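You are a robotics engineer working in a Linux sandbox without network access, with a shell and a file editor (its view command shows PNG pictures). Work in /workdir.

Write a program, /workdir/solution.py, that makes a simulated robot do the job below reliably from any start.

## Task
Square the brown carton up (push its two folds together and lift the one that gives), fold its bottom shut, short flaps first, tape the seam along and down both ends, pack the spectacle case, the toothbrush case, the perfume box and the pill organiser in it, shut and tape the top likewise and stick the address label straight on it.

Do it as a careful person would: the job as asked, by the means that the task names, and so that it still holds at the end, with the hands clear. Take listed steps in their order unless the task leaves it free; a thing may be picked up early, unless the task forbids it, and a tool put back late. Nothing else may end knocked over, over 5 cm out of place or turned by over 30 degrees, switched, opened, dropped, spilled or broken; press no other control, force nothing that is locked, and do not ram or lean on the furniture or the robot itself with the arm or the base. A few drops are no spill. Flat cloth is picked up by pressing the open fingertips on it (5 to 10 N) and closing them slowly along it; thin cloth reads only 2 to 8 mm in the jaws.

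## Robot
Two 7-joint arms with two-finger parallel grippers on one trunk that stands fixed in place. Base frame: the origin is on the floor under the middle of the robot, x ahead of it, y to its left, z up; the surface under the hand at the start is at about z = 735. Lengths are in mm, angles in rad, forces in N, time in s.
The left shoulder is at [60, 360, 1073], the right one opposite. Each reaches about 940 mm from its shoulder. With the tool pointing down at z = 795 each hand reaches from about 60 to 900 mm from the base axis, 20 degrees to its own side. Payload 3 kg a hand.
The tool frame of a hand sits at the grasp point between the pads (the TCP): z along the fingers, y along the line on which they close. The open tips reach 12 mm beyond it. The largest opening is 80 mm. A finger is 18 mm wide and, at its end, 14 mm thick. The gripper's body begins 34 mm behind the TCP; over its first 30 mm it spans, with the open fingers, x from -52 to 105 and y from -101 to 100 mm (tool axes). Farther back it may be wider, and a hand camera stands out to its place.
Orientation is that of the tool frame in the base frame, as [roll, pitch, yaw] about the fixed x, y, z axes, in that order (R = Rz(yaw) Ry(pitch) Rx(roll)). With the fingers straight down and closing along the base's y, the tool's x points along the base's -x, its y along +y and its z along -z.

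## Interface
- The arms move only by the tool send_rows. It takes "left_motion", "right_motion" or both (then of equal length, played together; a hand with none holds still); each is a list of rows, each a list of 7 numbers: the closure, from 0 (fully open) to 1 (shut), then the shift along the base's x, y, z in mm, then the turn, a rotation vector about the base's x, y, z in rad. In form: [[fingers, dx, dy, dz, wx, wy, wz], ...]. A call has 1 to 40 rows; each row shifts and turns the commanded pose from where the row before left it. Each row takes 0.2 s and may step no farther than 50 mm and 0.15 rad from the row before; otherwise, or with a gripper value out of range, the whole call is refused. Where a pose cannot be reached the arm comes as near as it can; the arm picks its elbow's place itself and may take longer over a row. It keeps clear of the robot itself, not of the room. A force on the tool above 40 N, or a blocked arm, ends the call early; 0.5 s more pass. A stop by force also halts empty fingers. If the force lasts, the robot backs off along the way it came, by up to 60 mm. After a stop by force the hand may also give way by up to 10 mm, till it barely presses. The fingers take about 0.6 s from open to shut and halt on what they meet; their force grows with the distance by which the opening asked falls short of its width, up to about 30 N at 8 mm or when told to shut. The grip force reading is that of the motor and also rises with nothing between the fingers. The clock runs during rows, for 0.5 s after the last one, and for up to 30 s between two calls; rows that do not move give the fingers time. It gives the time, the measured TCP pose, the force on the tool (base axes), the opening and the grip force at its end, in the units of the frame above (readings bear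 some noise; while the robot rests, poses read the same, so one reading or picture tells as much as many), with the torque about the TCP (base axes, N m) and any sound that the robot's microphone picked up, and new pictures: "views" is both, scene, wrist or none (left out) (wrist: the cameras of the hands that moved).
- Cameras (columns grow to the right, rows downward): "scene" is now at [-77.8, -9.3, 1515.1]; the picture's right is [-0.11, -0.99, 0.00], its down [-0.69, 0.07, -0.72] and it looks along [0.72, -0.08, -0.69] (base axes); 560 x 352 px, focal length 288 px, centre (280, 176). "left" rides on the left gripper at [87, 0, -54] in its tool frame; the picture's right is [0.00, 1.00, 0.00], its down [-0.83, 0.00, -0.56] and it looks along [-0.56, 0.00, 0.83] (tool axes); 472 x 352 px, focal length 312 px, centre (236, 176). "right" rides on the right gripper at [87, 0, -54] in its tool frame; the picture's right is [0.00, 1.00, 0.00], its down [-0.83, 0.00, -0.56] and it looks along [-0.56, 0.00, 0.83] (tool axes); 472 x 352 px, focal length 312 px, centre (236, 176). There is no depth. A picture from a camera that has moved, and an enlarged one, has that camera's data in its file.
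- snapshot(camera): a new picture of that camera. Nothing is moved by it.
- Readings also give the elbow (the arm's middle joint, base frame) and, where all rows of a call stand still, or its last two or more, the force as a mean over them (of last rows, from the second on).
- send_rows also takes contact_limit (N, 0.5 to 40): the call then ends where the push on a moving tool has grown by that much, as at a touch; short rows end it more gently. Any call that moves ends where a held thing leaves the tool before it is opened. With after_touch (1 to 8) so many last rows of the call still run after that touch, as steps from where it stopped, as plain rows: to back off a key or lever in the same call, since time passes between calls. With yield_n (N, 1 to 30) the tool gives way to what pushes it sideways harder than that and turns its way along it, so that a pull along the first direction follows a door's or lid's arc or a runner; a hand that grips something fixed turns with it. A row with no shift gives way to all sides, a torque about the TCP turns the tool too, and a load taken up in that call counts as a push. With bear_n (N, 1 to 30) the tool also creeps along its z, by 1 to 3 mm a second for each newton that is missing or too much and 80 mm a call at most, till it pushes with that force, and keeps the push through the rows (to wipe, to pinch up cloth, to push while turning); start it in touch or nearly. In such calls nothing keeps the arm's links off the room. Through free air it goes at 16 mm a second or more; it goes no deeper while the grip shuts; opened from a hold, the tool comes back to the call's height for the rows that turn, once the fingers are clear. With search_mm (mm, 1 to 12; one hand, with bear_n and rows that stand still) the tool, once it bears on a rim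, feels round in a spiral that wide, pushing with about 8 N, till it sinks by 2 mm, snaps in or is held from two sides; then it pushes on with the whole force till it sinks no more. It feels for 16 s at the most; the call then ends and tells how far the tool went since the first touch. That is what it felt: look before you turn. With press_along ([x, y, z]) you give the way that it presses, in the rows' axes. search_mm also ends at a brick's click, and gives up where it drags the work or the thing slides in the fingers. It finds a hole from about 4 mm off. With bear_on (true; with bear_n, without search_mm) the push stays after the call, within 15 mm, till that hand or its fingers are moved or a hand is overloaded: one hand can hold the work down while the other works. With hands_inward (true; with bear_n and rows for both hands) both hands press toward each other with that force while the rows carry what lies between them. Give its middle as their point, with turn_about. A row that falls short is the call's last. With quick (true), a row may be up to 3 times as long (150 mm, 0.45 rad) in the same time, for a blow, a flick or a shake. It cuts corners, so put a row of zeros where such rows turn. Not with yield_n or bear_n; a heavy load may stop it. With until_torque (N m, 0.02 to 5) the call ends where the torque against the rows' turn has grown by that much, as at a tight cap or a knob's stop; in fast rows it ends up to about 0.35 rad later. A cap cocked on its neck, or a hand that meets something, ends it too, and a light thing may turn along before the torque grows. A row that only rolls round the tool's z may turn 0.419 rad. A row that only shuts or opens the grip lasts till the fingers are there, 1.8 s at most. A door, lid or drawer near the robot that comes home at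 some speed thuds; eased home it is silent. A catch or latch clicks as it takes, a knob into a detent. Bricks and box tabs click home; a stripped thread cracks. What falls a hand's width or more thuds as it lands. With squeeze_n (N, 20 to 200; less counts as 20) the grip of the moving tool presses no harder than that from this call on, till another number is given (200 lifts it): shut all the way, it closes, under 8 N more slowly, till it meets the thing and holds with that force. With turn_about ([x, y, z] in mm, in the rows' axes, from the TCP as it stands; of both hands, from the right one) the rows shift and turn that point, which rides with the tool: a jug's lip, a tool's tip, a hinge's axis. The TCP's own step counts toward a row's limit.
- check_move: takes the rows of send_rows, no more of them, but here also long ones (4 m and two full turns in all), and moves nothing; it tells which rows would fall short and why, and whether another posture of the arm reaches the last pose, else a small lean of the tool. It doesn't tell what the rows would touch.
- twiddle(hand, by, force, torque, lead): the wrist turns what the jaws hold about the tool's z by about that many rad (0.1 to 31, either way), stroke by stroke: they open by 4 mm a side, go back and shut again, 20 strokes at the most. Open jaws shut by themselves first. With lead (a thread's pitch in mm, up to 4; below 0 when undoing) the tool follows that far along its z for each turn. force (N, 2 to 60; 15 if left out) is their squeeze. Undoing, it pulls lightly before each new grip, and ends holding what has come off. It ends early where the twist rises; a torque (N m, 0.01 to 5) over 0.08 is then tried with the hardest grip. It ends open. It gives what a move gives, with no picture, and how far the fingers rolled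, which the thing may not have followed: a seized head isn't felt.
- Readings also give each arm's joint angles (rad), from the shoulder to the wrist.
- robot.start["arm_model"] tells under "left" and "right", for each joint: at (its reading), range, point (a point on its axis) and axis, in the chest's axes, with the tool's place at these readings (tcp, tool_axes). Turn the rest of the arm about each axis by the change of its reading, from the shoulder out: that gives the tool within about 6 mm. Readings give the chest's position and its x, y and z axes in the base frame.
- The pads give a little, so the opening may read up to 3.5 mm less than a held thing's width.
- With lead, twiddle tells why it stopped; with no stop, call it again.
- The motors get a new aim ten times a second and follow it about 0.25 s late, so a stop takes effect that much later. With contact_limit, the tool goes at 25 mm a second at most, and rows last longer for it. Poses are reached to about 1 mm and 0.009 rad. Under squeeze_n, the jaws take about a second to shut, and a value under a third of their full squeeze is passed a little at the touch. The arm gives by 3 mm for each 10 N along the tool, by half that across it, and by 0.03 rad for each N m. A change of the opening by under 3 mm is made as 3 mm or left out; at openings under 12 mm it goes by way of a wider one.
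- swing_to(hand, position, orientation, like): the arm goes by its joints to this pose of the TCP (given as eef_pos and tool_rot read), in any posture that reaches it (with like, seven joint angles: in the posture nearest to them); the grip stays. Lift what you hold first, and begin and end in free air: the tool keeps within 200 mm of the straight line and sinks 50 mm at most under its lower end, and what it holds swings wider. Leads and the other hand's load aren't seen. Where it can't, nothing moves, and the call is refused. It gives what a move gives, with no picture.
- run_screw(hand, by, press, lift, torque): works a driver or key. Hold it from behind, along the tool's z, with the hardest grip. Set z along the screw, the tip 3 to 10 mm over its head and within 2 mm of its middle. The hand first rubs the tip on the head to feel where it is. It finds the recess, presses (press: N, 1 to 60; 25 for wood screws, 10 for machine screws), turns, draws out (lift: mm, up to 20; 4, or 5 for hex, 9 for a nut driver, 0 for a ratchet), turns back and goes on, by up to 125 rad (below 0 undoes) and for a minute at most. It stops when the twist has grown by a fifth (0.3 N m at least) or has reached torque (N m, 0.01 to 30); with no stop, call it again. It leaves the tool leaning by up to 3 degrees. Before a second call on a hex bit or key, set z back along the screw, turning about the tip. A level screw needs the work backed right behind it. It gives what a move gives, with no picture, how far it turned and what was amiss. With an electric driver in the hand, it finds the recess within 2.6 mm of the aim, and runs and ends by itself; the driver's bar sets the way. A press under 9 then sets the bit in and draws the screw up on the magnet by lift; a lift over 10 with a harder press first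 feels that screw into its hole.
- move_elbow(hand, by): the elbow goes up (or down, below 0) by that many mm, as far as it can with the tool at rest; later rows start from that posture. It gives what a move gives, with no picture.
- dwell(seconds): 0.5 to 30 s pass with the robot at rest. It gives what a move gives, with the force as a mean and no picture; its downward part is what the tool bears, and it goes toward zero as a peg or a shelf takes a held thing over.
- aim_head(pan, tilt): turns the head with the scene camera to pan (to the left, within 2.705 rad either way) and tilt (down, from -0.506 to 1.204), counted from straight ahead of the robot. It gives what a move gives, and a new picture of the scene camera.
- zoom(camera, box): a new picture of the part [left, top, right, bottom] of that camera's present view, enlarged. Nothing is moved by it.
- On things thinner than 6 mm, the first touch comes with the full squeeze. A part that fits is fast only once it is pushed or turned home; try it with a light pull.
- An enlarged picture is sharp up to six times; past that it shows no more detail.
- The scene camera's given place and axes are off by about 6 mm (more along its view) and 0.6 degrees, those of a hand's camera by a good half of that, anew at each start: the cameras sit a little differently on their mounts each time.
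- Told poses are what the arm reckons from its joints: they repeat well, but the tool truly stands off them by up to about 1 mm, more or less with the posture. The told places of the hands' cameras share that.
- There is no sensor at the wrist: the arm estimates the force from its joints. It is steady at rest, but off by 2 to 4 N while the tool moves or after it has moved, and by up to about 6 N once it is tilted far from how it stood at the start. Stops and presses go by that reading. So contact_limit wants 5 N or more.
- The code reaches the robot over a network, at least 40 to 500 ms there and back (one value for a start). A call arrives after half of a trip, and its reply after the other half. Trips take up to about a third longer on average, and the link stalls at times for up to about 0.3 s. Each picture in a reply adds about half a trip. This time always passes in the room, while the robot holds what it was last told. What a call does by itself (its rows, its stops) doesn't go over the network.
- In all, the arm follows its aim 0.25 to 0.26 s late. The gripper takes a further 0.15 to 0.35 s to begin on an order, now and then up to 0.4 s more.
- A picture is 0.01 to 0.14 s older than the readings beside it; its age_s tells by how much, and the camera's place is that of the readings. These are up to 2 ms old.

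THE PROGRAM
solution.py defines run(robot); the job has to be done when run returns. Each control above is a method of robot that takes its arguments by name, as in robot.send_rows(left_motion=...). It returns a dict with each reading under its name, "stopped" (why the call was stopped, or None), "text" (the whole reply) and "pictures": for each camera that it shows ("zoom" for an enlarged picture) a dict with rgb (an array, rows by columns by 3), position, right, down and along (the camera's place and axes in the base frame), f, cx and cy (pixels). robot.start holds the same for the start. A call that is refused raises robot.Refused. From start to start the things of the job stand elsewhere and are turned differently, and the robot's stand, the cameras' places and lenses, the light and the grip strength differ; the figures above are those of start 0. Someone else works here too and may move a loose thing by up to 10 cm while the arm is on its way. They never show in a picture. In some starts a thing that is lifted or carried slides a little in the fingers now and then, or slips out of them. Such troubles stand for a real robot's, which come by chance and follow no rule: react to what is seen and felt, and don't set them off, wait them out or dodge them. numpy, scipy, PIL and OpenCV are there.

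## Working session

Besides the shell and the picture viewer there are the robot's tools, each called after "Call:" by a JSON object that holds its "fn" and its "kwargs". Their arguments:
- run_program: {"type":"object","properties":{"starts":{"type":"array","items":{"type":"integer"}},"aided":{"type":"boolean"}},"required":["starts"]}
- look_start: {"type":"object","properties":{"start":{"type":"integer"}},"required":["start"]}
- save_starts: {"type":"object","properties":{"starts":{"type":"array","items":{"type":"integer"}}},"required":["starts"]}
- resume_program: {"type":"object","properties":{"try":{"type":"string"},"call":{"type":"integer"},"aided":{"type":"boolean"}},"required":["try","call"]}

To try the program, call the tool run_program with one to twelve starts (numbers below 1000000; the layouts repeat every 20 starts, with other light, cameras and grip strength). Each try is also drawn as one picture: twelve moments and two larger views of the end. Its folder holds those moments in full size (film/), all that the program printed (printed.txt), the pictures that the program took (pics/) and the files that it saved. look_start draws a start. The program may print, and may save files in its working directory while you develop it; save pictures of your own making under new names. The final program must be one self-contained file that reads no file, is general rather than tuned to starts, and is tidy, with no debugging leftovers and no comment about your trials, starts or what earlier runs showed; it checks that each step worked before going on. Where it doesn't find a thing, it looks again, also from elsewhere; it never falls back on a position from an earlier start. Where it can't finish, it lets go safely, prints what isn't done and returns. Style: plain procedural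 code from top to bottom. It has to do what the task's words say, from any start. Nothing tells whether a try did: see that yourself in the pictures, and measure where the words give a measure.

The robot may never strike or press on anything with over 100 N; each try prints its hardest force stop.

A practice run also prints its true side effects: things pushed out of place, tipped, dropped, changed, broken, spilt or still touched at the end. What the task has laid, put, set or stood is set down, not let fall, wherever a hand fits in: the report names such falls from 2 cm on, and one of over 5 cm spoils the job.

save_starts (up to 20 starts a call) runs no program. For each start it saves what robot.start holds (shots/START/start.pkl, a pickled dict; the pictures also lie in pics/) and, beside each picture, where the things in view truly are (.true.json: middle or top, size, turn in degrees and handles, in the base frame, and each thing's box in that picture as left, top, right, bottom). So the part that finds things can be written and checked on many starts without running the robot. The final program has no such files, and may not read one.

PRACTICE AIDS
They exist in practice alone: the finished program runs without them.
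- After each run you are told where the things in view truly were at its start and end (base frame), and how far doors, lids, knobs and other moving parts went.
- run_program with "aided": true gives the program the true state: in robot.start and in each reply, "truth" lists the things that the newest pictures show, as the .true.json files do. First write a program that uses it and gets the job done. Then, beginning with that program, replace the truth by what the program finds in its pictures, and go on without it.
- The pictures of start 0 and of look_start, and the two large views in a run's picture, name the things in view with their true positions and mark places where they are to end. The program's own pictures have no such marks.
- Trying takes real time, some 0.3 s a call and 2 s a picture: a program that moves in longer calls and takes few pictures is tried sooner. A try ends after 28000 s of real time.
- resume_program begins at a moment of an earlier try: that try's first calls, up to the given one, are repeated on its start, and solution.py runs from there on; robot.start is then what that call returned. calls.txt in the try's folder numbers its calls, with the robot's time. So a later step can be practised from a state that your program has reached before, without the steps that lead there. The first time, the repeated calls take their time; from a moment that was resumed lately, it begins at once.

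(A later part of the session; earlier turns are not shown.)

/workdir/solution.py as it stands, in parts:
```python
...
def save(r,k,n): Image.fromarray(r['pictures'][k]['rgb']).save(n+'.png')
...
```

Call:
{"fn": "run_program", "kwargs": {"starts": [16], "aided": true}}

```text
start 16: the program crashed; ended at 6 s after 8 calls; force stops 0; side effects: none; picture: runs/003_start16/film.png
truly, at the start (base frame, mm): brown carton middle [737.0, 53.0, 737.0], turned -90.0 degrees; spectacle case middle [622.0, 313.0, 752.0], turned -88.0 degrees; brown carton inside top [692.0, 53.0, 823.0], turned -90.0 degrees; toothbrush case middle [692.0, -372.0, 748.0], turned -92.0 degrees; perfume box middle [729.0, 304.0, 753.0], turned 129.0 degrees; pill organiser middle [603.0, -428.0, 746.0], turned 126.0 degrees; address label middle [837.0, 313.0, 810.0], turned -90.0 degrees; brown carton back bottom flap middle [643.0, -117.0, 747.0], turned to 0.0 degrees (shut 90.0, open 0.0); brown carton back wall middle [737.0, -117.0, 747.0], turned to 178.0 degrees (shut 90.0, open 0.0); brown carton back top flap middle [831.0, -117.0, 747.0], turned to 0.0 degrees (shut 90.0, open 0.0); brown carton left bottom flap middle [647.0, 88.0, 744.0], turned to 0.0 degrees (shut 90.0, open 0.0); brown carton front bottom flap middle [643.0, 53.0, 737.0], turned to 0.0 degrees (shut 90.0, open 0.0); red tape gun middle [846.0, -396.0, 764.0], turned -80.0 degrees; brown carton left wall middle [737.0, 88.0, 744.0], turned to 2.0 degrees (shut 90.0, open 0.0); label feeder middle [863.0, 313.0, 772.0], turned -90.0 degrees
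truly, at the end (base frame, mm): brown carton middle [737.0, 53.0, 737.0], turned -90.0 degrees; spectacle case middle [622.0, 313.0, 752.0], turned -88.0 degrees; brown carton inside top [692.0, 53.0, 823.0], turned -90.0 degrees; toothbrush case middle [692.0, -372.0, 748.0], turned -92.0 degrees; perfume box middle [729.0, 304.0, 753.0], turned 129.0 degrees; pill organiser middle [603.0, -428.0, 746.0], turned 126.0 degrees; address label middle [837.0, 313.0, 810.0], turned -90.0 degrees
truly, parts that move: brown carton back bottom flap turns from 90 (shut) to 0 (open) degrees: 0 at the start, 0 to 0 on the way, 0 at the end; brown carton back wall turns from 90 (shut) to 0 (open) degrees: 178 at the start, 178 to 178 on the way, 178 at the end; brown carton back top flap turns from 90 (shut) to 0 (open) degrees: 0 at the start, 0 to 0 on the way, 0 at the end; brown carton left bottom flap turns from 90 (shut) to 0 (open) degrees: 0 at the start, 0 to 0 on the way, 0 at the end; brown carton front bottom flap turns from 90 (shut) to 0 (open) degrees: 0 at the start, 0 to 0 on the way, 0 at the end; brown carton left wall turns from 90 (shut) to 0 (open) degrees: 2 at the start, 2 to 2 on the way, 2 at the end
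up to 11 N
chest position: [-0.0, 0.3, 1073.0]
chest axes: [[1.0, 0.0, 0.0], [0.0, 1.0, -0.0004], [0.0, 0.0004, 1.0]]
head pan, tilt: [0.0, 0.702]
stops so far: 1
4.19 times; it has an f, cx and cy of its own {'position': array([-7.4600e+01,  5.0000e-01,  1.5203e+03]), 'right': array([-4.e-04, -1.e+00,  4.e-04]), 'down': array([-0.645 ,  0.    , -0.7641]), 'along': array([ 7.641e-01, -5.000e-04, -6.450e-01]), 'f': 1184.9, 'cx': 254.9, 'cy': 356.2, 'age_s': 0.035} (352, 560, 3)
5.03 times; it has an f, cx and cy of its own {'position': array([-7.4600e+01,  5.0000e-01,  1.5203e+03]), 'right': array([-4.e-04, -1.e+00,  4.e-04]), 'down': array([-0.645 ,  0.    , -0.7642]), 'along': array([ 7.642e-01, -5.000e-04, -6.450e-01]), 'f': 1421.9, 'cx': -187.7, 'cy': 196.1, 'age_s': 0.042} (352, 560, 3)
7.18 times; it has an f, cx and cy of its own {'position': array([-7.4600e+01,  5.0000e-01,  1.5203e+03]), 'right': array([-4.e-04, -1.e+00,  4.e-04]), 'down': array([-0.645 ,  0.    , -0.7642]), 'along': array([ 7.642e-01, -5.000e-04, -6.450e-01]), 'f': 2031.2, 'cx': 811.6, 'cy': 237.1, 'age_s': 0.049} (352, 560, 3)
3.59 times; it has an f, cx and cy of its own {'position': array([-7.4600e+01,  5.0000e-01,  1.5203e+03]), 'right': array([-4.e-04, -1.e+00,  4.e-04]), 'down': array([-0.645 ,  0.    , -0.7642]), 'along': array([ 7.642e-01, -5.000e-04, -6.450e-01]), 'f': 1015.6, 'cx': 254.9, 'cy': 111.3, 'age_s': 0.036} (352, 560, 3)
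5.03 times; it has an f, cx and cy of its own {'position': array([-7.4600e+01,  5.0000e-01,  1.5203e+03]), 'right': array([-4.e-04, -1.e+00,  4.e-04]), 'down': array([-0.645 ,  0.    , -0.7642]), 'along': array([ 7.642e-01, -5.000e-04, -6.450e-01]), 'f': 1421.9, 'cx': -137.4, 'cy': 331.9, 'age_s': 0.023} (352, 560, 3)
Traceback (most recent call last):
  File "solution.py", line 29, in run
    r=robot.send_rows(right_motion=rows(r,'right',[760,-390,950],D),views='both'); save(r,'right','gun_top')
                                   ~~~~^^^^^^^^^^^^^^^^^^^^^^^^^^^^
  File "solution.py", line 7, in rows
    p0,R0=pose(r,h)
          ~~~~^^^^^
  File "solution.py", line 5, in pose
    return np.array(r[h+'_eef_pos'],float), Rot.from_euler('xyz',r[h+'_tool_rot']).as_matrix()
                    ~^^^^^^^^^^^^^^
KeyError: 'right_eef_pos'
```

```bash
cd /workdir; ls -R runs/003_start16 | head -50; cat runs/003_start16/printed.txt | head -70; cat runs/003_start16/calls.txt
```

```text
runs/003_start16:
a.png
board.png
calls.txt
carton.png
feeder.png
film
film.png
gun.png
pics
printed.txt
rear.png
solution.py

runs/003_start16/film:
00_0s.png
01_0s.png
02_0s.png
03_5s.png
04_5s.png
05_5s.png
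06_5s.png
07_5s.png
08_5s.png
09_6s.png
10_6s.png
11_6s.png

runs/003_start16/pics:
000_left.json
000_left.png
000_right.json
000_right.png
000_scene.json
000_scene.png
003_scene.json
003_scene.png
004_zoom.json
004_zoom.png
005_zoom.json
005_zoom.png
006_zoom.json
006_zoom.png
007_zoom.json
007_zoom.png
008_zoom.json
008_zoom.png
['Refused', 'start']
time_s: 4.1
left_eef_pos: [450.5, 521.3, 1099.8]
left_tool_rot: [3.141, 0.002, 3.138]
left_contact_force: [-0.6, 1.0, 1.5]
left_ft_torque: [-0.24, 0.11, -0.04]
left_width: 80.0
left_grasp_force: 0.1
left_joint angles: [-0.124, -0.419, -0.244, 2.416, -0.108, 1.134, -0.304]
left_elbow: [3.0, 372.9, 1394.2]
right_eef_pos: [508.9, -503.6, 1091.3]
right_tool_rot: [3.14, 0.0, -3.131]
right_contact_force: [1.7, -0.3, 1.6]
right_ft_torque: [-0.07, 0.09, -0.09]
right_width: 80.0
right_grasp_force: 0.1
right_joint angles: [-0.112, -0.25, -0.187, 2.288, -0.051, 1.1, -0.281]
right_elbow: [59.0, -375.1, 1399.0]
right joints allow a turn about the tool's z of: [2.443, -3.491]
the right wrist leant on something, up to 67 N
chest position: [0.4, 0.3, 1073.0]
chest axes: [[1.0, -0.0002, -0.0004], [0.0002, 1.0, -0.0003], [0.0004, 0.0003, 1.0]]
head pan, tilt: [-0.056, 0.778]
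stops so far: 1
stopped in row 9 (right hand): the arm was blocked; the commanded pose is now the measured one
time_s: 5.2
left_eef_pos: [450.1, 520.8, 1099.8]
left_tool_rot: [3.141, 0.002, 3.138]
left_contact_force: [-1.2, 1.2, 1.4]
left_ft_torque: [-0.32, 0.02, -0.05]
left_width: 80.0
left_grasp_force: 0.1
left_joint angles: [-0.122, -0.419, -0.243, 2.416, -0.106, 1.134, -0.304]
left_elbow: [2.1, 373.1, 1393.8]
right_eef_pos: [509.0, -503.6, 1091.3]
right_tool_rot: [3.14, 0.0, -3.133]
right_contact_force: [1.8, -0.2, 1.5]
right_ft_torque: [-0.09, 0.1, -0.09]
right_width: 80.0
right_grasp_force: 0.0
right_joint angles: [-0.112, -0.248, -0.187, 2.286, -0.049, 1.1, -0.279]
right_elbow: [59.0, -375.1, 1399.0]
the right wrist leant on something, up to 11 N
chest position: [-0.0, 0.3, 1073.0]
chest axes: [[1.0, 0.0, 0.0], [0.0, 1.0, -0.0004], [0.0, 0.0004, 1.0]]
head pan, tilt: [0.0, 0.702]
stops so far: 1
4.19 times; it has an f, cx and cy of its own {'position': array([-7.4600e+01,  5.0000e-01,  1.5203e+03]), 'right': array([-4.e-04, -1.e+00,  4.e-04]), 'down': array([-0.645 ,  0.    , -0.7641]), 'along': array([ 7.641e-01, -5.000e-04, -6.450e-01]), 'f': 1184.9, 'cx': 254.9, 'cy': 356.2, 'age_s': 0.035} (352, 560, 3)
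5.03 times; it has an f, cx and cy of its own {'position': array([-7.4600e+01,  5.0000e-01,  1.5203e+03]), 'right': array([-4.e-04, -1.e+00,  4.e-04]), 'down': array([-0.645 ,  0.    , -0.7642]), 'along': array([ 7.642e-01, -5.000e-04, -6.450e-01]), 'f': 1421.9, 'cx': -187.7, 'cy': 196.1, 'age_s': 0.042} (352, 560, 3)
7.18 times; it has an f, cx and cy of its own {'position': array([-7.4600e+01,  5.0000e-01,  1.5203e+03]), 'right': array([-4.e-04, -1.e+00,  4.e-04]), 'down': array([-0.645 ,  0.    , -0.7642]), 'along': array([ 7.642e-01, -5.000e-04, -6.450e-01]), 'f': 2031.2, 'cx': 811.6, 'cy': 237.1, 'age_s': 0.049} (352, 560, 3)
3.59 times; it has an f, cx and cy of its own {'position': array([-7.4600e+01,  5.0000e-01,  1.5203e+03]), 'right': array([-4.e-04, -1.e+00,  4.e-04]), 'down': array([-0.645 ,  0.    , -0.7642]), 'along': array([ 7.642e-01, -5.000e-04, -6.450e-01]), 'f': 1015.6, 'cx': 254.9, 'cy': 111.3, 'age_s': 0.036} (352, 560, 3)
5.03 times; it has an f, cx and cy of its own {'position': array([-7.4600e+01,  5.0000e-01,  1.5203e+03]), 'right': array([-4.e-04, -1.e+00,  4.e-04]), 'down': array([-0.645 ,  0.    , -0.7642]), 'along': array([ 7.642e-01, -5.000e-04, -6.450e-01]), 'f': 1421.9, 'cx': -137.4, 'cy': 331.9, 'age_s': 0.023} (352, 560, 3)
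Traceback (most recent call last):
  File "solution.py", line 29, in run
    r=robot.send_rows(right_motion=rows(r,'right',[760,-390,950],D),views='both'); save(r,'right','gun_top')
                                   ~~~~^^^^^^^^^^^^^^^^^^^^^^^^^^^^
  File "solution.py", line 7, in rows
    p0,R0=pose(r,h)
          ~~~~^^^^^
  File "solution.py", line 5, in pose
    return np.array(r[h+'_eef_pos'],float), Rot.from_euler('xyz',r[h+'_tool_rot']).as_matrix()
                    ~^^^^^^^^^^^^^^
KeyError: 'right_eef_pos'
1 1.8 s send_rows
2 4.1 s send_rows
3 5.2 s aim_head
4 5.4 s zoom
5 5.6 s zoom
6 5.9 s zoom
7 6.1 s zoom
8 6.3 s zoom
```

```bash
cd /workdir; cat > dev/mont.py <<'E'
import sys
from PIL import Image, ImageDraw
def mont(files,out,cols=2,scale=1.0,label=True):
    ims=[Image.open(f).convert('RGB') for f in files]
    if scale!=1: ims=[i.resize((int(i.width*scale),int(i.height*scale)),Image.LANCZOS) for i in ims]
    w=max(i.width for i in ims);h=max(i.height for i in ims)
    rows=(len(ims)+cols-1)//cols
    M=Image.new('RGB',(w*cols,h*rows))
    for k,i in enumerate(ims):
        if label: ImageDraw.Draw(i).text((3,3),files[k].split('/')[-1],fill=(255,255,0))
        M.paste(i,((k%cols)*w,(k//cols)*h))
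    M.save(out)
if __name__=='__main__':
    mont(sys.argv[3:],'/workdir/m.png',int(sys.argv[1]),float(sys.argv[2]))
E
cd runs/003_start16; python3 ../../dev/mont.py 2 1.5 a.png board.png gun.png feeder.png carton.png rear.png
```

```text
(no output)
```

View /workdir/m.png

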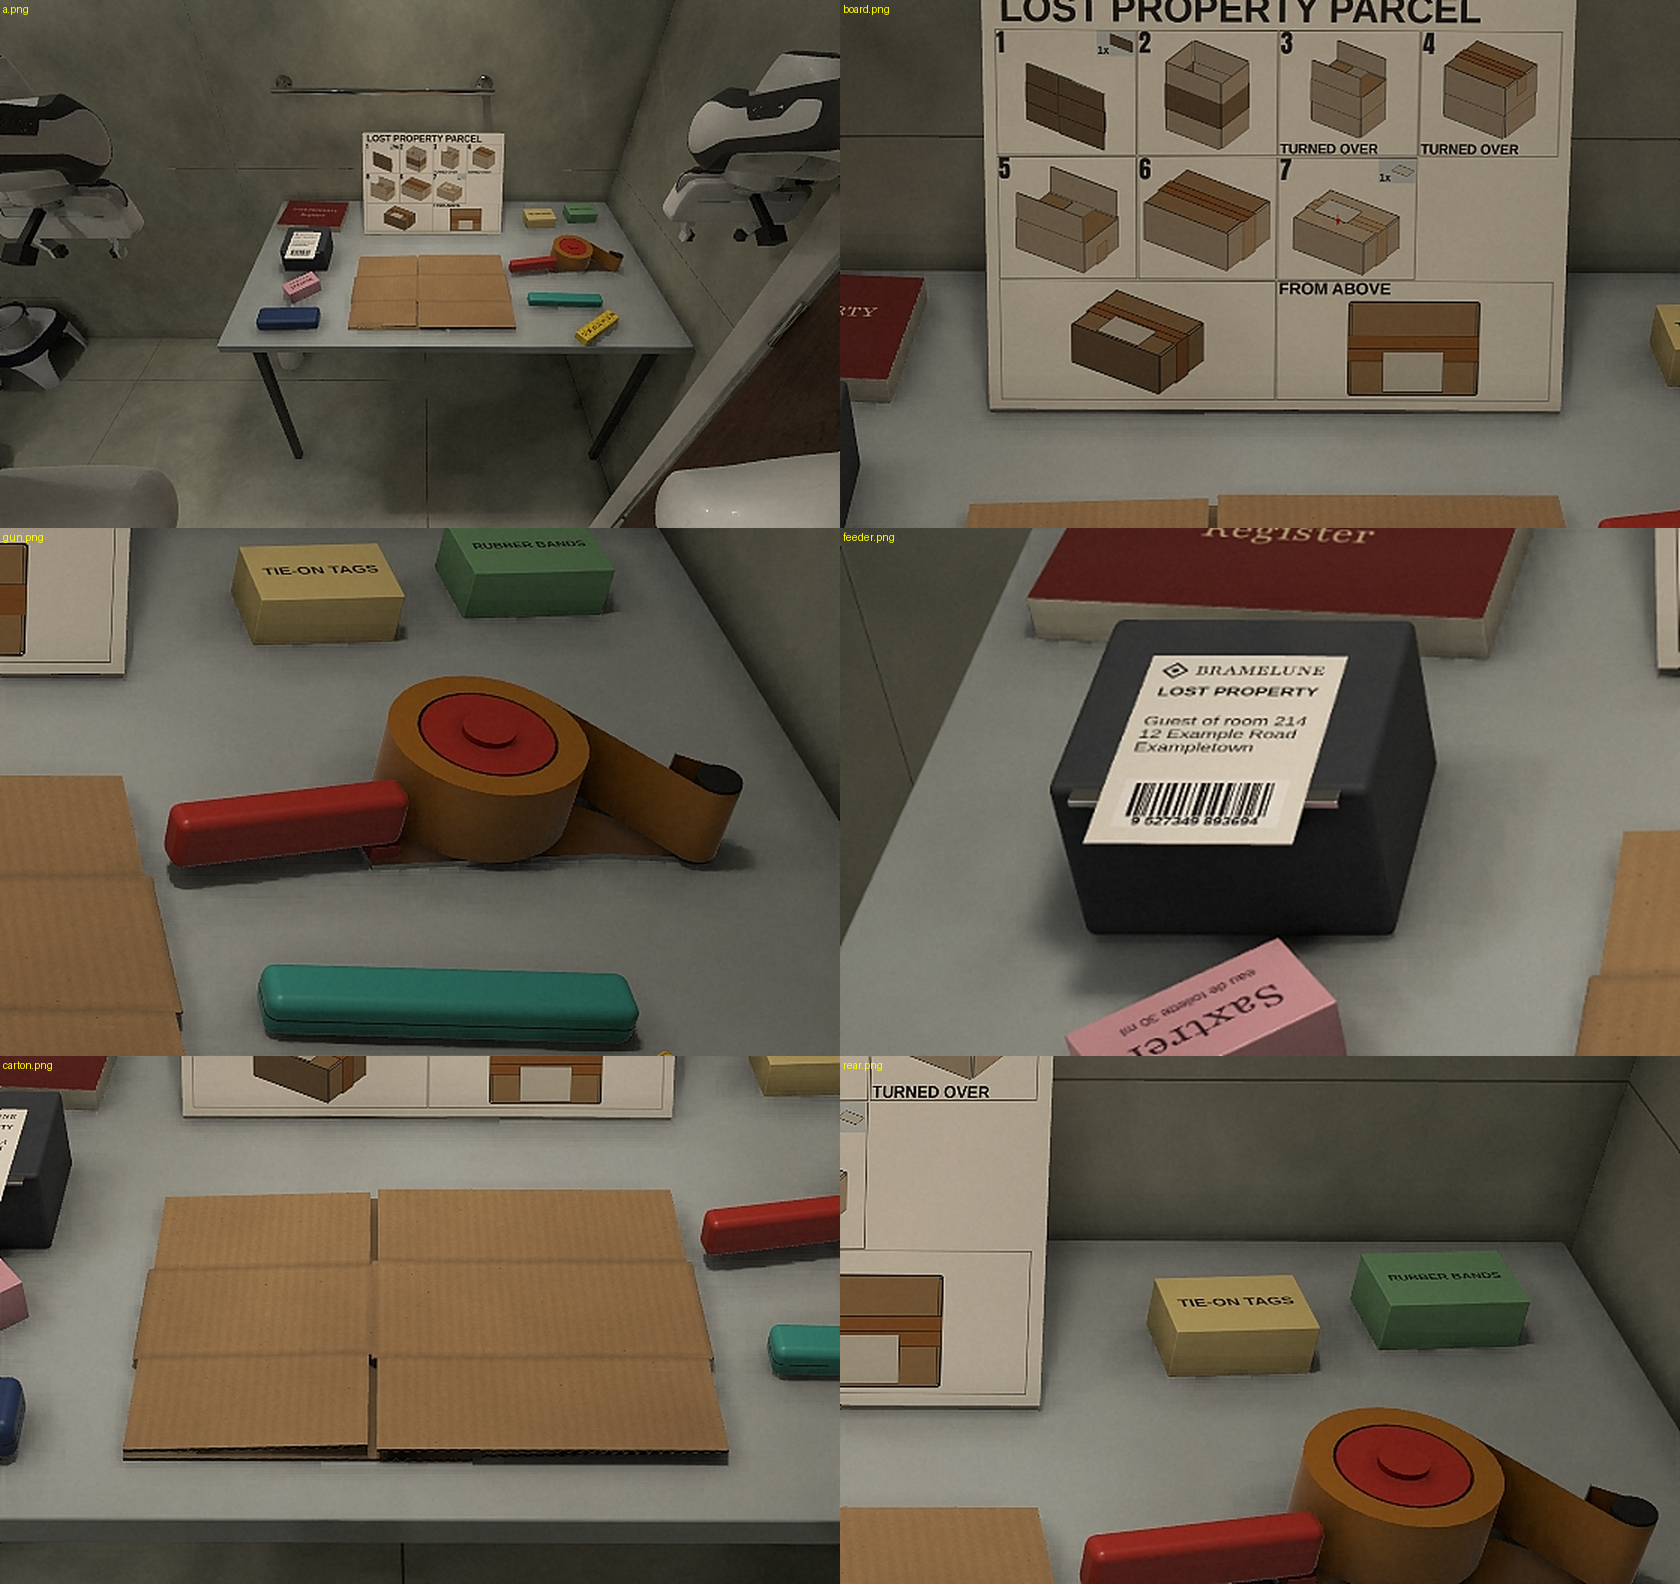

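View /workdir/runs/003_start16/film.png

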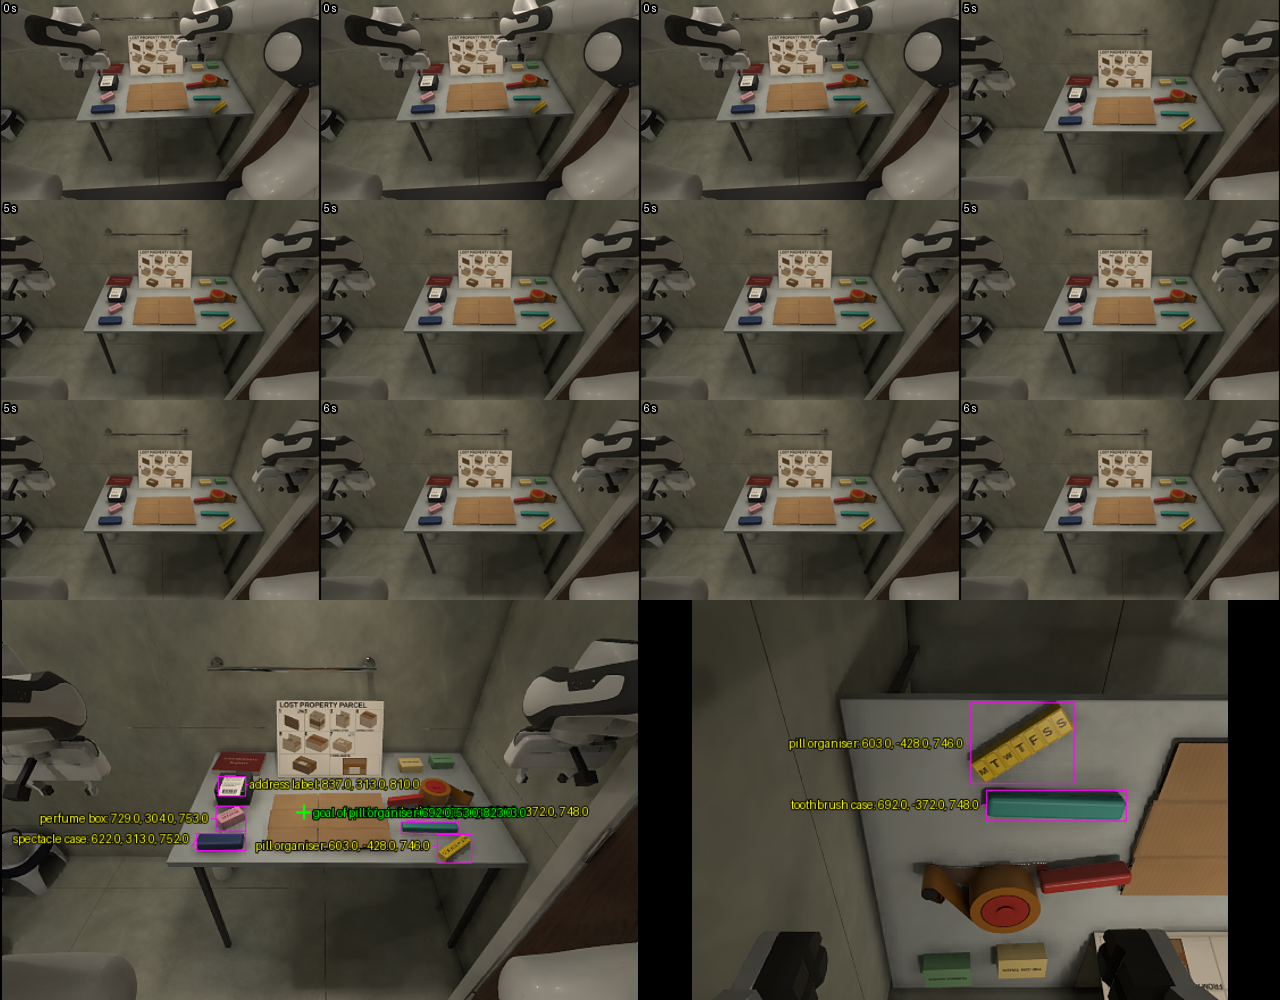

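```bash
cd /workdir; cat > dev/lib0.py <<'E'
import numpy as np, json, time
from scipy.spatial.transform import Rotation as Rot
from PIL import Image
np.set_printoptions(precision=1,suppress=True,linewidth=200)
S={}
TR={}
D=np.diag([-1.,1,-1])
def V(*a): return np.array(a,float)
def unit(v): v=np.array(v,float); return v/np.linalg.norm(v)
def rot(axis,deg): return Rot.from_rotvec(unit(axis)*np.radians(deg)).as_matrix()
def frame(z,y):
    z=unit(z); y=np.array(y,float); y=unit(y-z*(y@z)); return np.column_stack([np.cross(y,z),y,z])
def note(r):
    for k,v in r.items():
        if k not in('pictures','truth'): S[k]=v
    if r.get('truth'):
        t=r['truth']
        t=t['things'] if isinstance(t,dict) else t
        for x in t: TR[x['name']]=x
        S['seen']=[x['name'] for x in t]
    return r
def init(robot):
    S['robot']=robot; note(robot.start); S['n']=0
    S['g']={h:float(np.clip(1-S[h+'_width']/80,0,1)) if S[h+'_grasp_force']<5 else 1. for h in('left','right')}
    S['cmd']={h:pose(h) for h in('left','right')}
def pose(h):
    return np.array(S[h+'_eef_pos'],float), Rot.from_euler('xyz',S[h+'_tool_rot']).as_matrix()
def extra():
    return ' | '.join(l for l in S['text'].split('\n') if not any(l.startswith(k) for k in('time_s','left_','right_','chest','head pan','pictures','stops so')) and 'joints allow' not in l)
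def show(tag=''):
    print(f"[{S['n']}] {tag} t={S['time_s']}",*[f"{h[0]}: p{np.array(S[h+'_eef_pos'])} F{np.array(S[h+'_contact_force'])} w{S[h+'_width']} g{S[h+'_grasp_force']}" for h in('left','right')],extra())
def call(name,**k):
    S['n']+=1
    return note(getattr(S['robot'],name)(**k))
def path(way,step=45,turn=.14,**k):
    """way: {hand:[(p,R[,g]),...]} equal lengths"""
    rows={h:[] for h in way}; cur=dict(S['cmd'])
    N=len(next(iter(way.values())))
    for i in range(N):
        dd={}
        for h in way:
            w=way[h][i]; p0,R0=cur[h]
            p=p0 if w[0] is None else np.array(w[0],float); R=R0 if w[1] is None else w[1]
            if len(w)>2: S['g'][h]=w[2]
            dd[h]=(p-p0,Rot.from_matrix(R@R0.T).as_rotvec()); cur[h]=(p,R)
        n=max(int(max(np.linalg.norm(d)/step,np.linalg.norm(w)/turn)-1e-6)+1 for d,w in dd.values())
        for h in way: rows[h]+=[[float(S['g'][h]),*map(float,dd[h][0]/n),*map(float,dd[h][1]/n)]]*n
    n=len(next(iter(rows.values()))); c=(n+39)//40; m=(n+c-1)//c
    for i in range(0,n,m):
        r=call('send_rows',**{h+'_motion':rows[h][i:i+m] for h in way},**k)
        if r['stopped']: break
    for h in way: S['cmd'][h]=pose(h) if (r['stopped'] or 'bear_n' in k or 'yield_n' in k) else cur[h]
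    return r
def go(h,p=None,R=None,g=None,**k):
    return path({h:[(p,R) if g is None else (p,R,g)]},**k)
def by(h,d,**k): return go(h,S['cmd'][h][0]+np.array(d,float),**k)
def grip(h,g,**k): return go(h,None,None,g,**k)
def keep(r,cam,name):
    P=r['pictures'][cam]
    Image.fromarray(P['rgb']).save(name+'.png')
    json.dump({k:(v.tolist() if hasattr(v,'tolist') else v) for k,v in P.items() if k!='rgb'},open(name+'.json','w'))
    return P
def snap(cam,name):
    P=keep(call('snapshot',camera=cam),cam,name); S['pic_'+cam]=P; return P
def px(P,X):
    d=np.array(X,float)-P['position']; z=d@P['along']
    return np.stack([P['cx']+P['f']*(d@P['right'])/z,P['cy']+P['f']*(d@P['down'])/z],-1)
def zoom_at(cam,X,half,name):
    if cam!='scene' or 'pic_scene' not in S: S['pic_'+cam]=call('snapshot',camera=cam)['pictures'][cam]
    P=S['pic_'+cam]; H,W=P['rgb'].shape[:2]
    u,v=px(P,X); w=min(W/2,half*P['f']/((np.array(X)-P['position'])@P['along'])); h=w*H/W
    u=np.clip(u,w,W-w); v=np.clip(v,h,H-h)
    return keep(call('zoom',camera=cam,box=[int(u-w),int(v-h),int(u+w),int(v+h)]),'zoom',name)
def head(pan,tilt):
    r=call('aim_head',pan=pan,tilt=tilt); S['pic_scene']=r['pictures']['scene']
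def carton():
    c=TR.get('brown carton')
    print('    carton',c and {k:c[k] for k in('centre','yaw','tilt')},{n.replace('brown carton ',''):t['now'] for n,t in TR.items() if 'now' in t and n in S['seen']})
def cam_pose(X,along,right,dist):
    """tool pose that puts the hand camera at dist from X, looking along"""
    a=unit(along); r=unit(np.array(right,float)-a*(a@np.array(right,float))); d=np.cross(a,r)
    C=np.column_stack([r,d,a]); Ct=np.array([[0,1,0],[-.8277,0,-.5611],[-.5611,0,.8277]]).T
    R=C@Ct.T; R=Rot.from_matrix(R).as_matrix()
    return np.array(X,float)-a*dist-R@V(87,0,-54),R
E
cat > dev/mk.sh <<'E'
#!/bin/bash
cat /workdir/dev/lib0.py "$@" > /workdir/solution.py
E
chmod +x dev/mk.sh
cat > dev/e1.py <<'E'
def run(robot):
    init(robot)
    head(0,.7)
    G=V(846,-396,764)
    def look(h,X,along,right,dist,name,half=None):
        p,R=cam_pose(X,along,right,dist); go(h,p,R); show(name); snap(h,name)
        if half: zoom_at(h,X,half,name+'z')
    look('right',G+V(0,-10,0),[0,0,-1],[0,1,0],330,'g_top',170)
    look('right',V(860,-500,764),[0,0,-1],[0,1,0],250,'g_top2',60)
    go('right',V(700,-420,950),D)
    look('right',V(860,-500,764),[1,-.3,-1.0],[0,1,0],230,'g_front',70)
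    go('right',V(700,-380,950),D)
    look('right',V(860,-500,764),[-.3,0,-1.0],[0,1,0],250,'g_back',70)
    go('right',V(600,-300,1000),D)
    look('left',V(810,313,805),[0,0,-1],[0,1,0],250,'f_top',100)
    look('left',V(790,313,805),[1,0,-.8],[0,1,0],230,'f_front',80)
    go('left',V(700,300,1000),D)
    look('left',V(737,173,745),[0.3,0,-1],[0,1,0],230,'c_left',80)
    go('left',V(600,300,1000),D)
    for n,t in TR.items(): print(t)
E
dev/mk.sh dev/e1.py
```

```text
(no output)
```

Call:
{"fn": "run_program", "kwargs": {"starts": [16], "aided": true}}

```text
start 16: the program ran to its end; ended at 29 s after 34 calls; force stops 0; side effects: none; picture: runs/004_start16/film.png
truly, at the start (base frame, mm): brown carton middle [737.0, 53.0, 737.0], turned -90.0 degrees; spectacle case middle [622.0, 313.0, 752.0], turned -88.0 degrees; brown carton inside top [692.0, 53.0, 823.0], turned -90.0 degrees; toothbrush case middle [692.0, -372.0, 748.0], turned -92.0 degrees; perfume box middle [729.0, 304.0, 753.0], turned 129.0 degrees; pill organiser middle [603.0, -428.0, 746.0], turned 126.0 degrees; address label middle [837.0, 313.0, 810.0], turned -90.0 degrees; brown carton back bottom flap middle [643.0, -117.0, 747.0], turned to 0.0 degrees (shut 90.0, open 0.0); brown carton back wall middle [737.0, -117.0, 747.0], turned to 178.0 degrees (shut 90.0, open 0.0); brown carton back top flap middle [831.0, -117.0, 747.0], turned to 0.0 degrees (shut 90.0, open 0.0); brown carton left bottom flap middle [647.0, 88.0, 744.0], turned to 0.0 degrees (shut 90.0, open 0.0); brown carton front bottom flap middle [643.0, 53.0, 737.0], turned to 0.0 degrees (shut 90.0, open 0.0); red tape gun middle [846.0, -396.0, 764.0], turned -80.0 degrees; brown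 carton left wall middle [737.0, 88.0, 744.0], turned to 2.0 degrees (shut 90.0, open 0.0); label feeder middle [863.0, 313.0, 772.0], turned -90.0 degrees
truly, at the end (base frame, mm): brown carton middle [737.0, 53.0, 737.0], turned -90.0 degrees; spectacle case middle [622.0, 313.0, 752.0], turned -88.0 degrees; brown carton inside top [692.0, 53.0, 823.0], turned -90.0 degrees; toothbrush case middle [692.0, -372.0, 748.0], turned -92.0 degrees; perfume box middle [729.0, 304.0, 753.0], turned 129.0 degrees; pill organiser middle [603.0, -428.0, 746.0], turned 126.0 degrees; address label middle [837.0, 313.0, 810.0], turned -90.0 degrees; brown carton back bottom flap middle [643.0, -117.0, 747.0], turned to 0.0 degrees (shut 90.0, open 0.0); brown carton right bottom flap middle [647.0, -152.0, 740.0], turned to -0.0 degrees (shut 90.0, open 0.0); brown carton left bottom flap middle [647.0, 88.0, 744.0], turned to 0.0 degrees (shut 90.0, open 0.0); brown carton front bottom flap middle [643.0, 53.0, 737.0], turned to 0.0 degrees (shut 90.0, open 0.0); brown carton left wall middle [737.0, 88.0, 744.0], turned to 2.0 degrees (shut 90.0, open 0.0); brown carton back wall middle [737.0, -117.0, 747.0], turned to 178.0 degrees (shut 90.0, open 0.0); label feeder middle [863.0, 313.0, 772.0], turned -90.0 degrees
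truly, parts that move: brown carton back bottom flap turns from 90 (shut) to 0 (open) degrees: 0 at the start, 0 to 0 on the way, 0 at the end; brown carton back wall turns from 90 (shut) to 0 (open) degrees: 178 at the start, 178 to 178 on the way, 178 at the end; brown carton back top flap turns from 90 (shut) to 0 (open) degrees: 0 at the start, 0 to 0 on the way, 0 at the end; brown carton left bottom flap turns from 90 (shut) to 0 (open) degrees: 0 at the start, 0 to 0 on the way, 0 at the end; brown carton front bottom flap turns from 90 (shut) to 0 (open) degrees: 0 at the start, 0 to 0 on the way, 0 at the end; brown carton left wall turns from 90 (shut) to 0 (open) degrees: 2 at the start, 2 to 2 on the way, 2 at the end; brown carton right wall turns from 90 (shut) to 0 (open) degrees: 2 at the start, 2 to 2 on the way, 2 at the end; brown carton right top flap turns from 90 (shut) to 0 (open) degrees: -0 at the start, -0 to -0 on the way, -0 at the end
 [90.0, 0.0]}
{'name': 'brown carton left bottom flap', 'centre': [647.0, 88.0, 744.0], 'handles': [[612.0, 61.0, 745.0]], 'moves': 'turns', 'axis': [0.0, -1.0, 0.03], 'pivot': [690.0, 88.0, 744.0], 'now': 0.0, 'shut_open': [90.0, 0.0]}
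{'name': 'brown carton front bottom flap', 'centre': [643.0, 53.0, 737.0], 'handles': [[608.0, 92.0, 737.0]], 'moves': 'turns', 'axis': [0.0, 1.0, 0.0], 'pivot': [686.0, 53.0, 737.0], 'now': 0.0, 'shut_open': [90.0, 0.0]}
{'name': 'red tape gun', 'centre': [846.0, -396.0, 764.0], 'size': [307.0, 125.0, 58.0], 'yaw': -80.0, 'tilt': 0, 'foot_top_z': [735.0, 793.0], 'handles': [[813.0, -307.0, 764.0]]}
{'name': 'brown carton left wall', 'centre': [737.0, 88.0, 744.0], 'moves': 'turns', 'axis': [-1.0, 0.0, 0.0], 'pivot': [737.0, 3.0, 745.0], 'now': 2.0, 'shut_open': [90.0, 0.0]}
{'name': 'label feeder', 'centre': [863.0, 313.0, 772.0], 'size': [120.0, 118.0, 75.0], 'yaw': -90.0, 'tilt': 0, 'foot_top_z': [735.0, 810.0]}
{'name': 'pack of tie-on tags', 'centre': [1052.0, -382.0, 752.0], 'size': [90.0, 60.0, 35.0], 'yaw': -87.0, 'tilt': 0, 'foot_top_z': [735.0, 770.0]}
{'name': 'brown carton right wall', 'centre': [737.0, -152.0, 740.0], 'moves': 'turns', 'axis': [-1.0, 0.0, 0.0], 'pivot': [737.0, -67.0, 738.0], 'now': 2.0, 'shut_open': [90.0, 0.0]}
{'name': 'brown carton right top flap', 'centre': [827.0, -152.0, 740.0], 'handles': [[862.0, -152.0, 740.0]], 'moves': 'turns', 'axis': [0.0, -1.0, 0.03], 'pivot': [784.0, -152.0, 740.0], 'now': -0.0, 'shut_open': [90.0, 0.0]}
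{'name': 'brown carton right bottom flap', 'centre': [647.0, -152.0, 740.0], 'handles': [[612.0, -125.0, 739.0]], 'moves': 'turns', 'axis': [0.0, 1.0, -0.03], 'pivot': [690.0, -152.0, 740.0], 'now': -0.0, 'shut_open': [90.0, 0.0]}
{'name': 'pack of rubber bands', 'centre': [1082.0, -522.0, 752.0], 'size': [90.0, 60.0, 35.0], 'yaw': -87.0, 'tilt': 0, 'foot_top_z': [735.0, 770.0]}
{'name': 'brown carton left top flap', 'centre': [827.0, 88.0, 744.0], 'handles': [[862.0, 88.0, 744.0]], 'moves': 'turns', 'axis': [0.0, 1.0, -0.03], 'pivot': [784.0, 88.0, 744.0], 'now': 0.0, 'shut_open': [90.0, 0.0]}
{'name': 'brown carton front top flap', 'centre': [831.0, 53.0, 737.0], 'handles': [[866.0, 53.0, 737.0]], 'moves': 'turns', 'axis': [0.0, -1.0, 0.0], 'pivot': [788.0, 53.0, 737.0], 'now': 0.0, 'shut_open': [90.0, 0.0]}
{'name': 'lost property register', 'centre': [1072.0, 338.0, 746.0], 'size': [200.0, 140.0, 22.0], 'yaw': -94.0, 'tilt': 0, 'foot_top_z': [735.0, 757.0]}
```

```bash
cd /workdir/runs/004_start16; grep '^\[' printed.txt; python3 ../../dev/mont.py 3 1.3 g_topz.png g_top2.png g_top2z.png g_front.png g_frontz.png g_backz.png f_topz.png f_frontz.png c_leftz.png
```

```text
[2] g_top t=3.0 l: p[ 555.2  281.8 1069.1] F[-0.6  0.9  0.7] w80.0 g0.0 r: p[ 774.5 -320.5 1034. ] F[ 0.4 -0.4 -1.2] w80.0 g0.1 right hand out of reach, approached as far as the arm can: row 4 (row 4: the arm is stretched; short by 16.0 mm and 0.035 rad)
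[6] g_top2 t=4.7 l: p[ 555.   282.  1069.1] F[-0.9  0.6  0.2] w80.0 g0.1 r: p[ 788.2 -413.7  954.4] F[-1.9  0.4  0.1] w80.0 g0.0 
[11] g_front t=8.8 l: p[ 554.9  281.9 1069.4] F[-1.2 -0.7  0.4] w80.0 g0.0 r: p[ 682.5 -385.5  921.9] F[-2.7 -2.1 -0.5] w80.0 g0.1 
[16] g_back t=13.0 l: p[ 555.1  281.9 1069.1] F[-0.2 -1.   0. ] w80.0 g0.0 r: p[ 773.3 -385.5  946. ] F[1.1 0.2 0.3] w80.0 g0.0 right hand out of reach, approached as far as the arm can: row 6 (row 6: the arm is stretched; short by 26.0 mm and 0.087 rad)
[21] f_top t=19.4 l: p[759.9 303.6 993.9] F[-1.9 -0.9  0.7] w80.0 g0.1 r: p[ 428.7 -185.7 1044.6] F[1.1 0.7 0. ] w80.0 g0.0 left hand out of reach, approached as far as the arm can: row 6 (row 6: the arm is stretched; short by 19.0 mm and 0.035 rad)
[25] f_front t=22.3 l: p[617.3 303.5 955.6] F[0.5 0.6 0.5] w80.0 g0.0 r: p[ 428.6 -185.7 1044.7] F[-0.7  0.3 -2. ] w80.0 g0.0 
[30] c_left t=26.3 l: p[646.1 165.  920.7] F[-0.8 -1.5  0.6] w80.0 g0.1 r: p[ 428.7 -185.6 1044.7] F[-0.2 -0.6  0.2] w80.0 g0.0 
```

View /workdir/m.png

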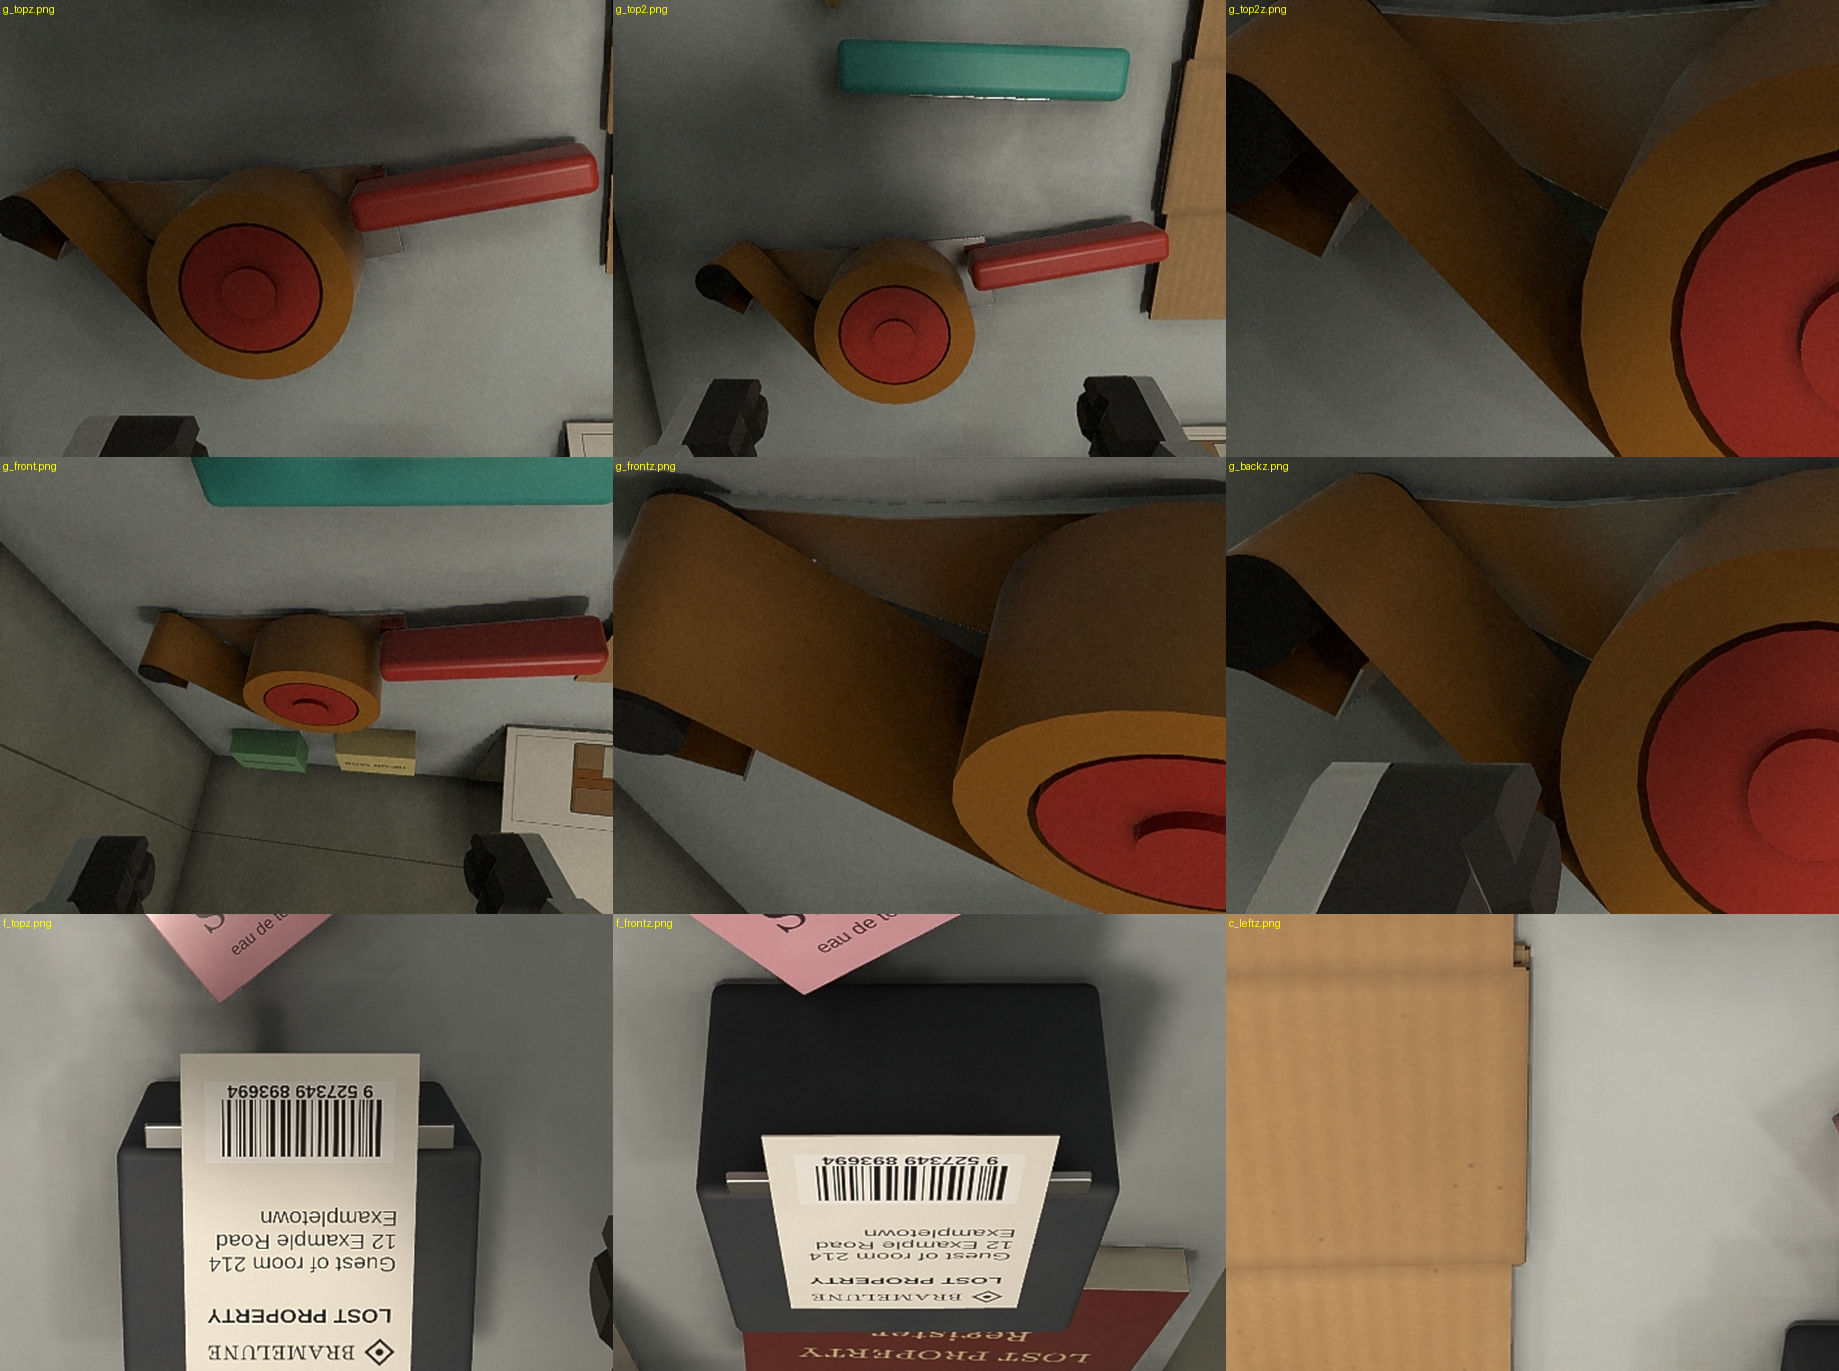

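```bash
cd /workdir; cat > dev/vt.py <<'E'
import json, numpy as np, cv2
from PIL import Image, ImageDraw
def load(n):
    n=n[:-4] if n.endswith('.png') else n
    P={k:np.array(v) for k,v in json.load(open(n+'.json')).items()}
    P['rgb']=np.array(Image.open(n+'.png').convert('RGB')); return P
def px(P,X):
    d=np.array(X,float)-P['position']; z=d@P['along']
    return np.stack([P['cx']+P['f']*(d@P['right'])/z,P['cy']+P['f']*(d@P['down'])/z],-1)
def ray(P,u,v):
    return P['along']+P['right']*(u-P['cx'])/P['f']+P['down']*(v-P['cy'])/P['f']
def onz(P,u,v,z):
    r=ray(P,u,v); return P['position']+r*(z-P['position'][2])/r[2]
def rect(P,o,a,b,ar,br,s=3,grid=20,gain=1.):
    A,B=np.meshgrid(np.arange(ar[0],ar[1],1/s),np.arange(br[1],br[0],-1/s))
    X=np.array(o,float)+A[...,None]*np.array(a)+B[...,None]*np.array(b)
    uv=px(P,X).astype(np.float32)-.5
    im=cv2.remap(P['rgb'],uv[...,0],uv[...,1],cv2.INTER_CUBIC)
    im=Image.fromarray(np.clip(im*gain,0,255).astype(np.uint8)); d=ImageDraw.Draw(im,'RGBA')
    if grid:
        for x in range(int(np.ceil(ar[0]/grid))*grid,int(ar[1]),grid):
            d.line([((x-ar[0])*s,0),((x-ar[0])*s,im.height)],fill=(0,255,255,70)); d.text(((x-ar[0])*s+1,0),str(x),fill=(255,255,0))
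        for y in range(int(np.ceil(br[0]/grid))*grid,int(br[1]),grid):
            d.line([(0,(br[1]-y)*s),(im.width,(br[1]-y)*s)],fill=(0,255,255,70)); d.text((0,(br[1]-y)*s),str(y),fill=(255,255,0))
    return im
E
cd runs/004_start16; python3 - <<'E'
import sys; sys.path.insert(0,'/workdir/dev')
from vt import *
t=np.radians(-80); a=np.array([np.cos(t),np.sin(t),0]); b=np.array([-np.sin(t),np.cos(t),0])
ims=[rect(load('g_topz'),[813,-307,z],a,b,(-80,270),(-50,110),s=4,gain=1.8) for z in (790,778,738)]
M=Image.new('RGB',(ims[0].width,ims[0].height*3))
for i,m in enumerate(ims): M.paste(m,(0,i*m.height))
M.resize((1050,1440)).save('/workdir/m.png')
E
```

```text
(no output)
```

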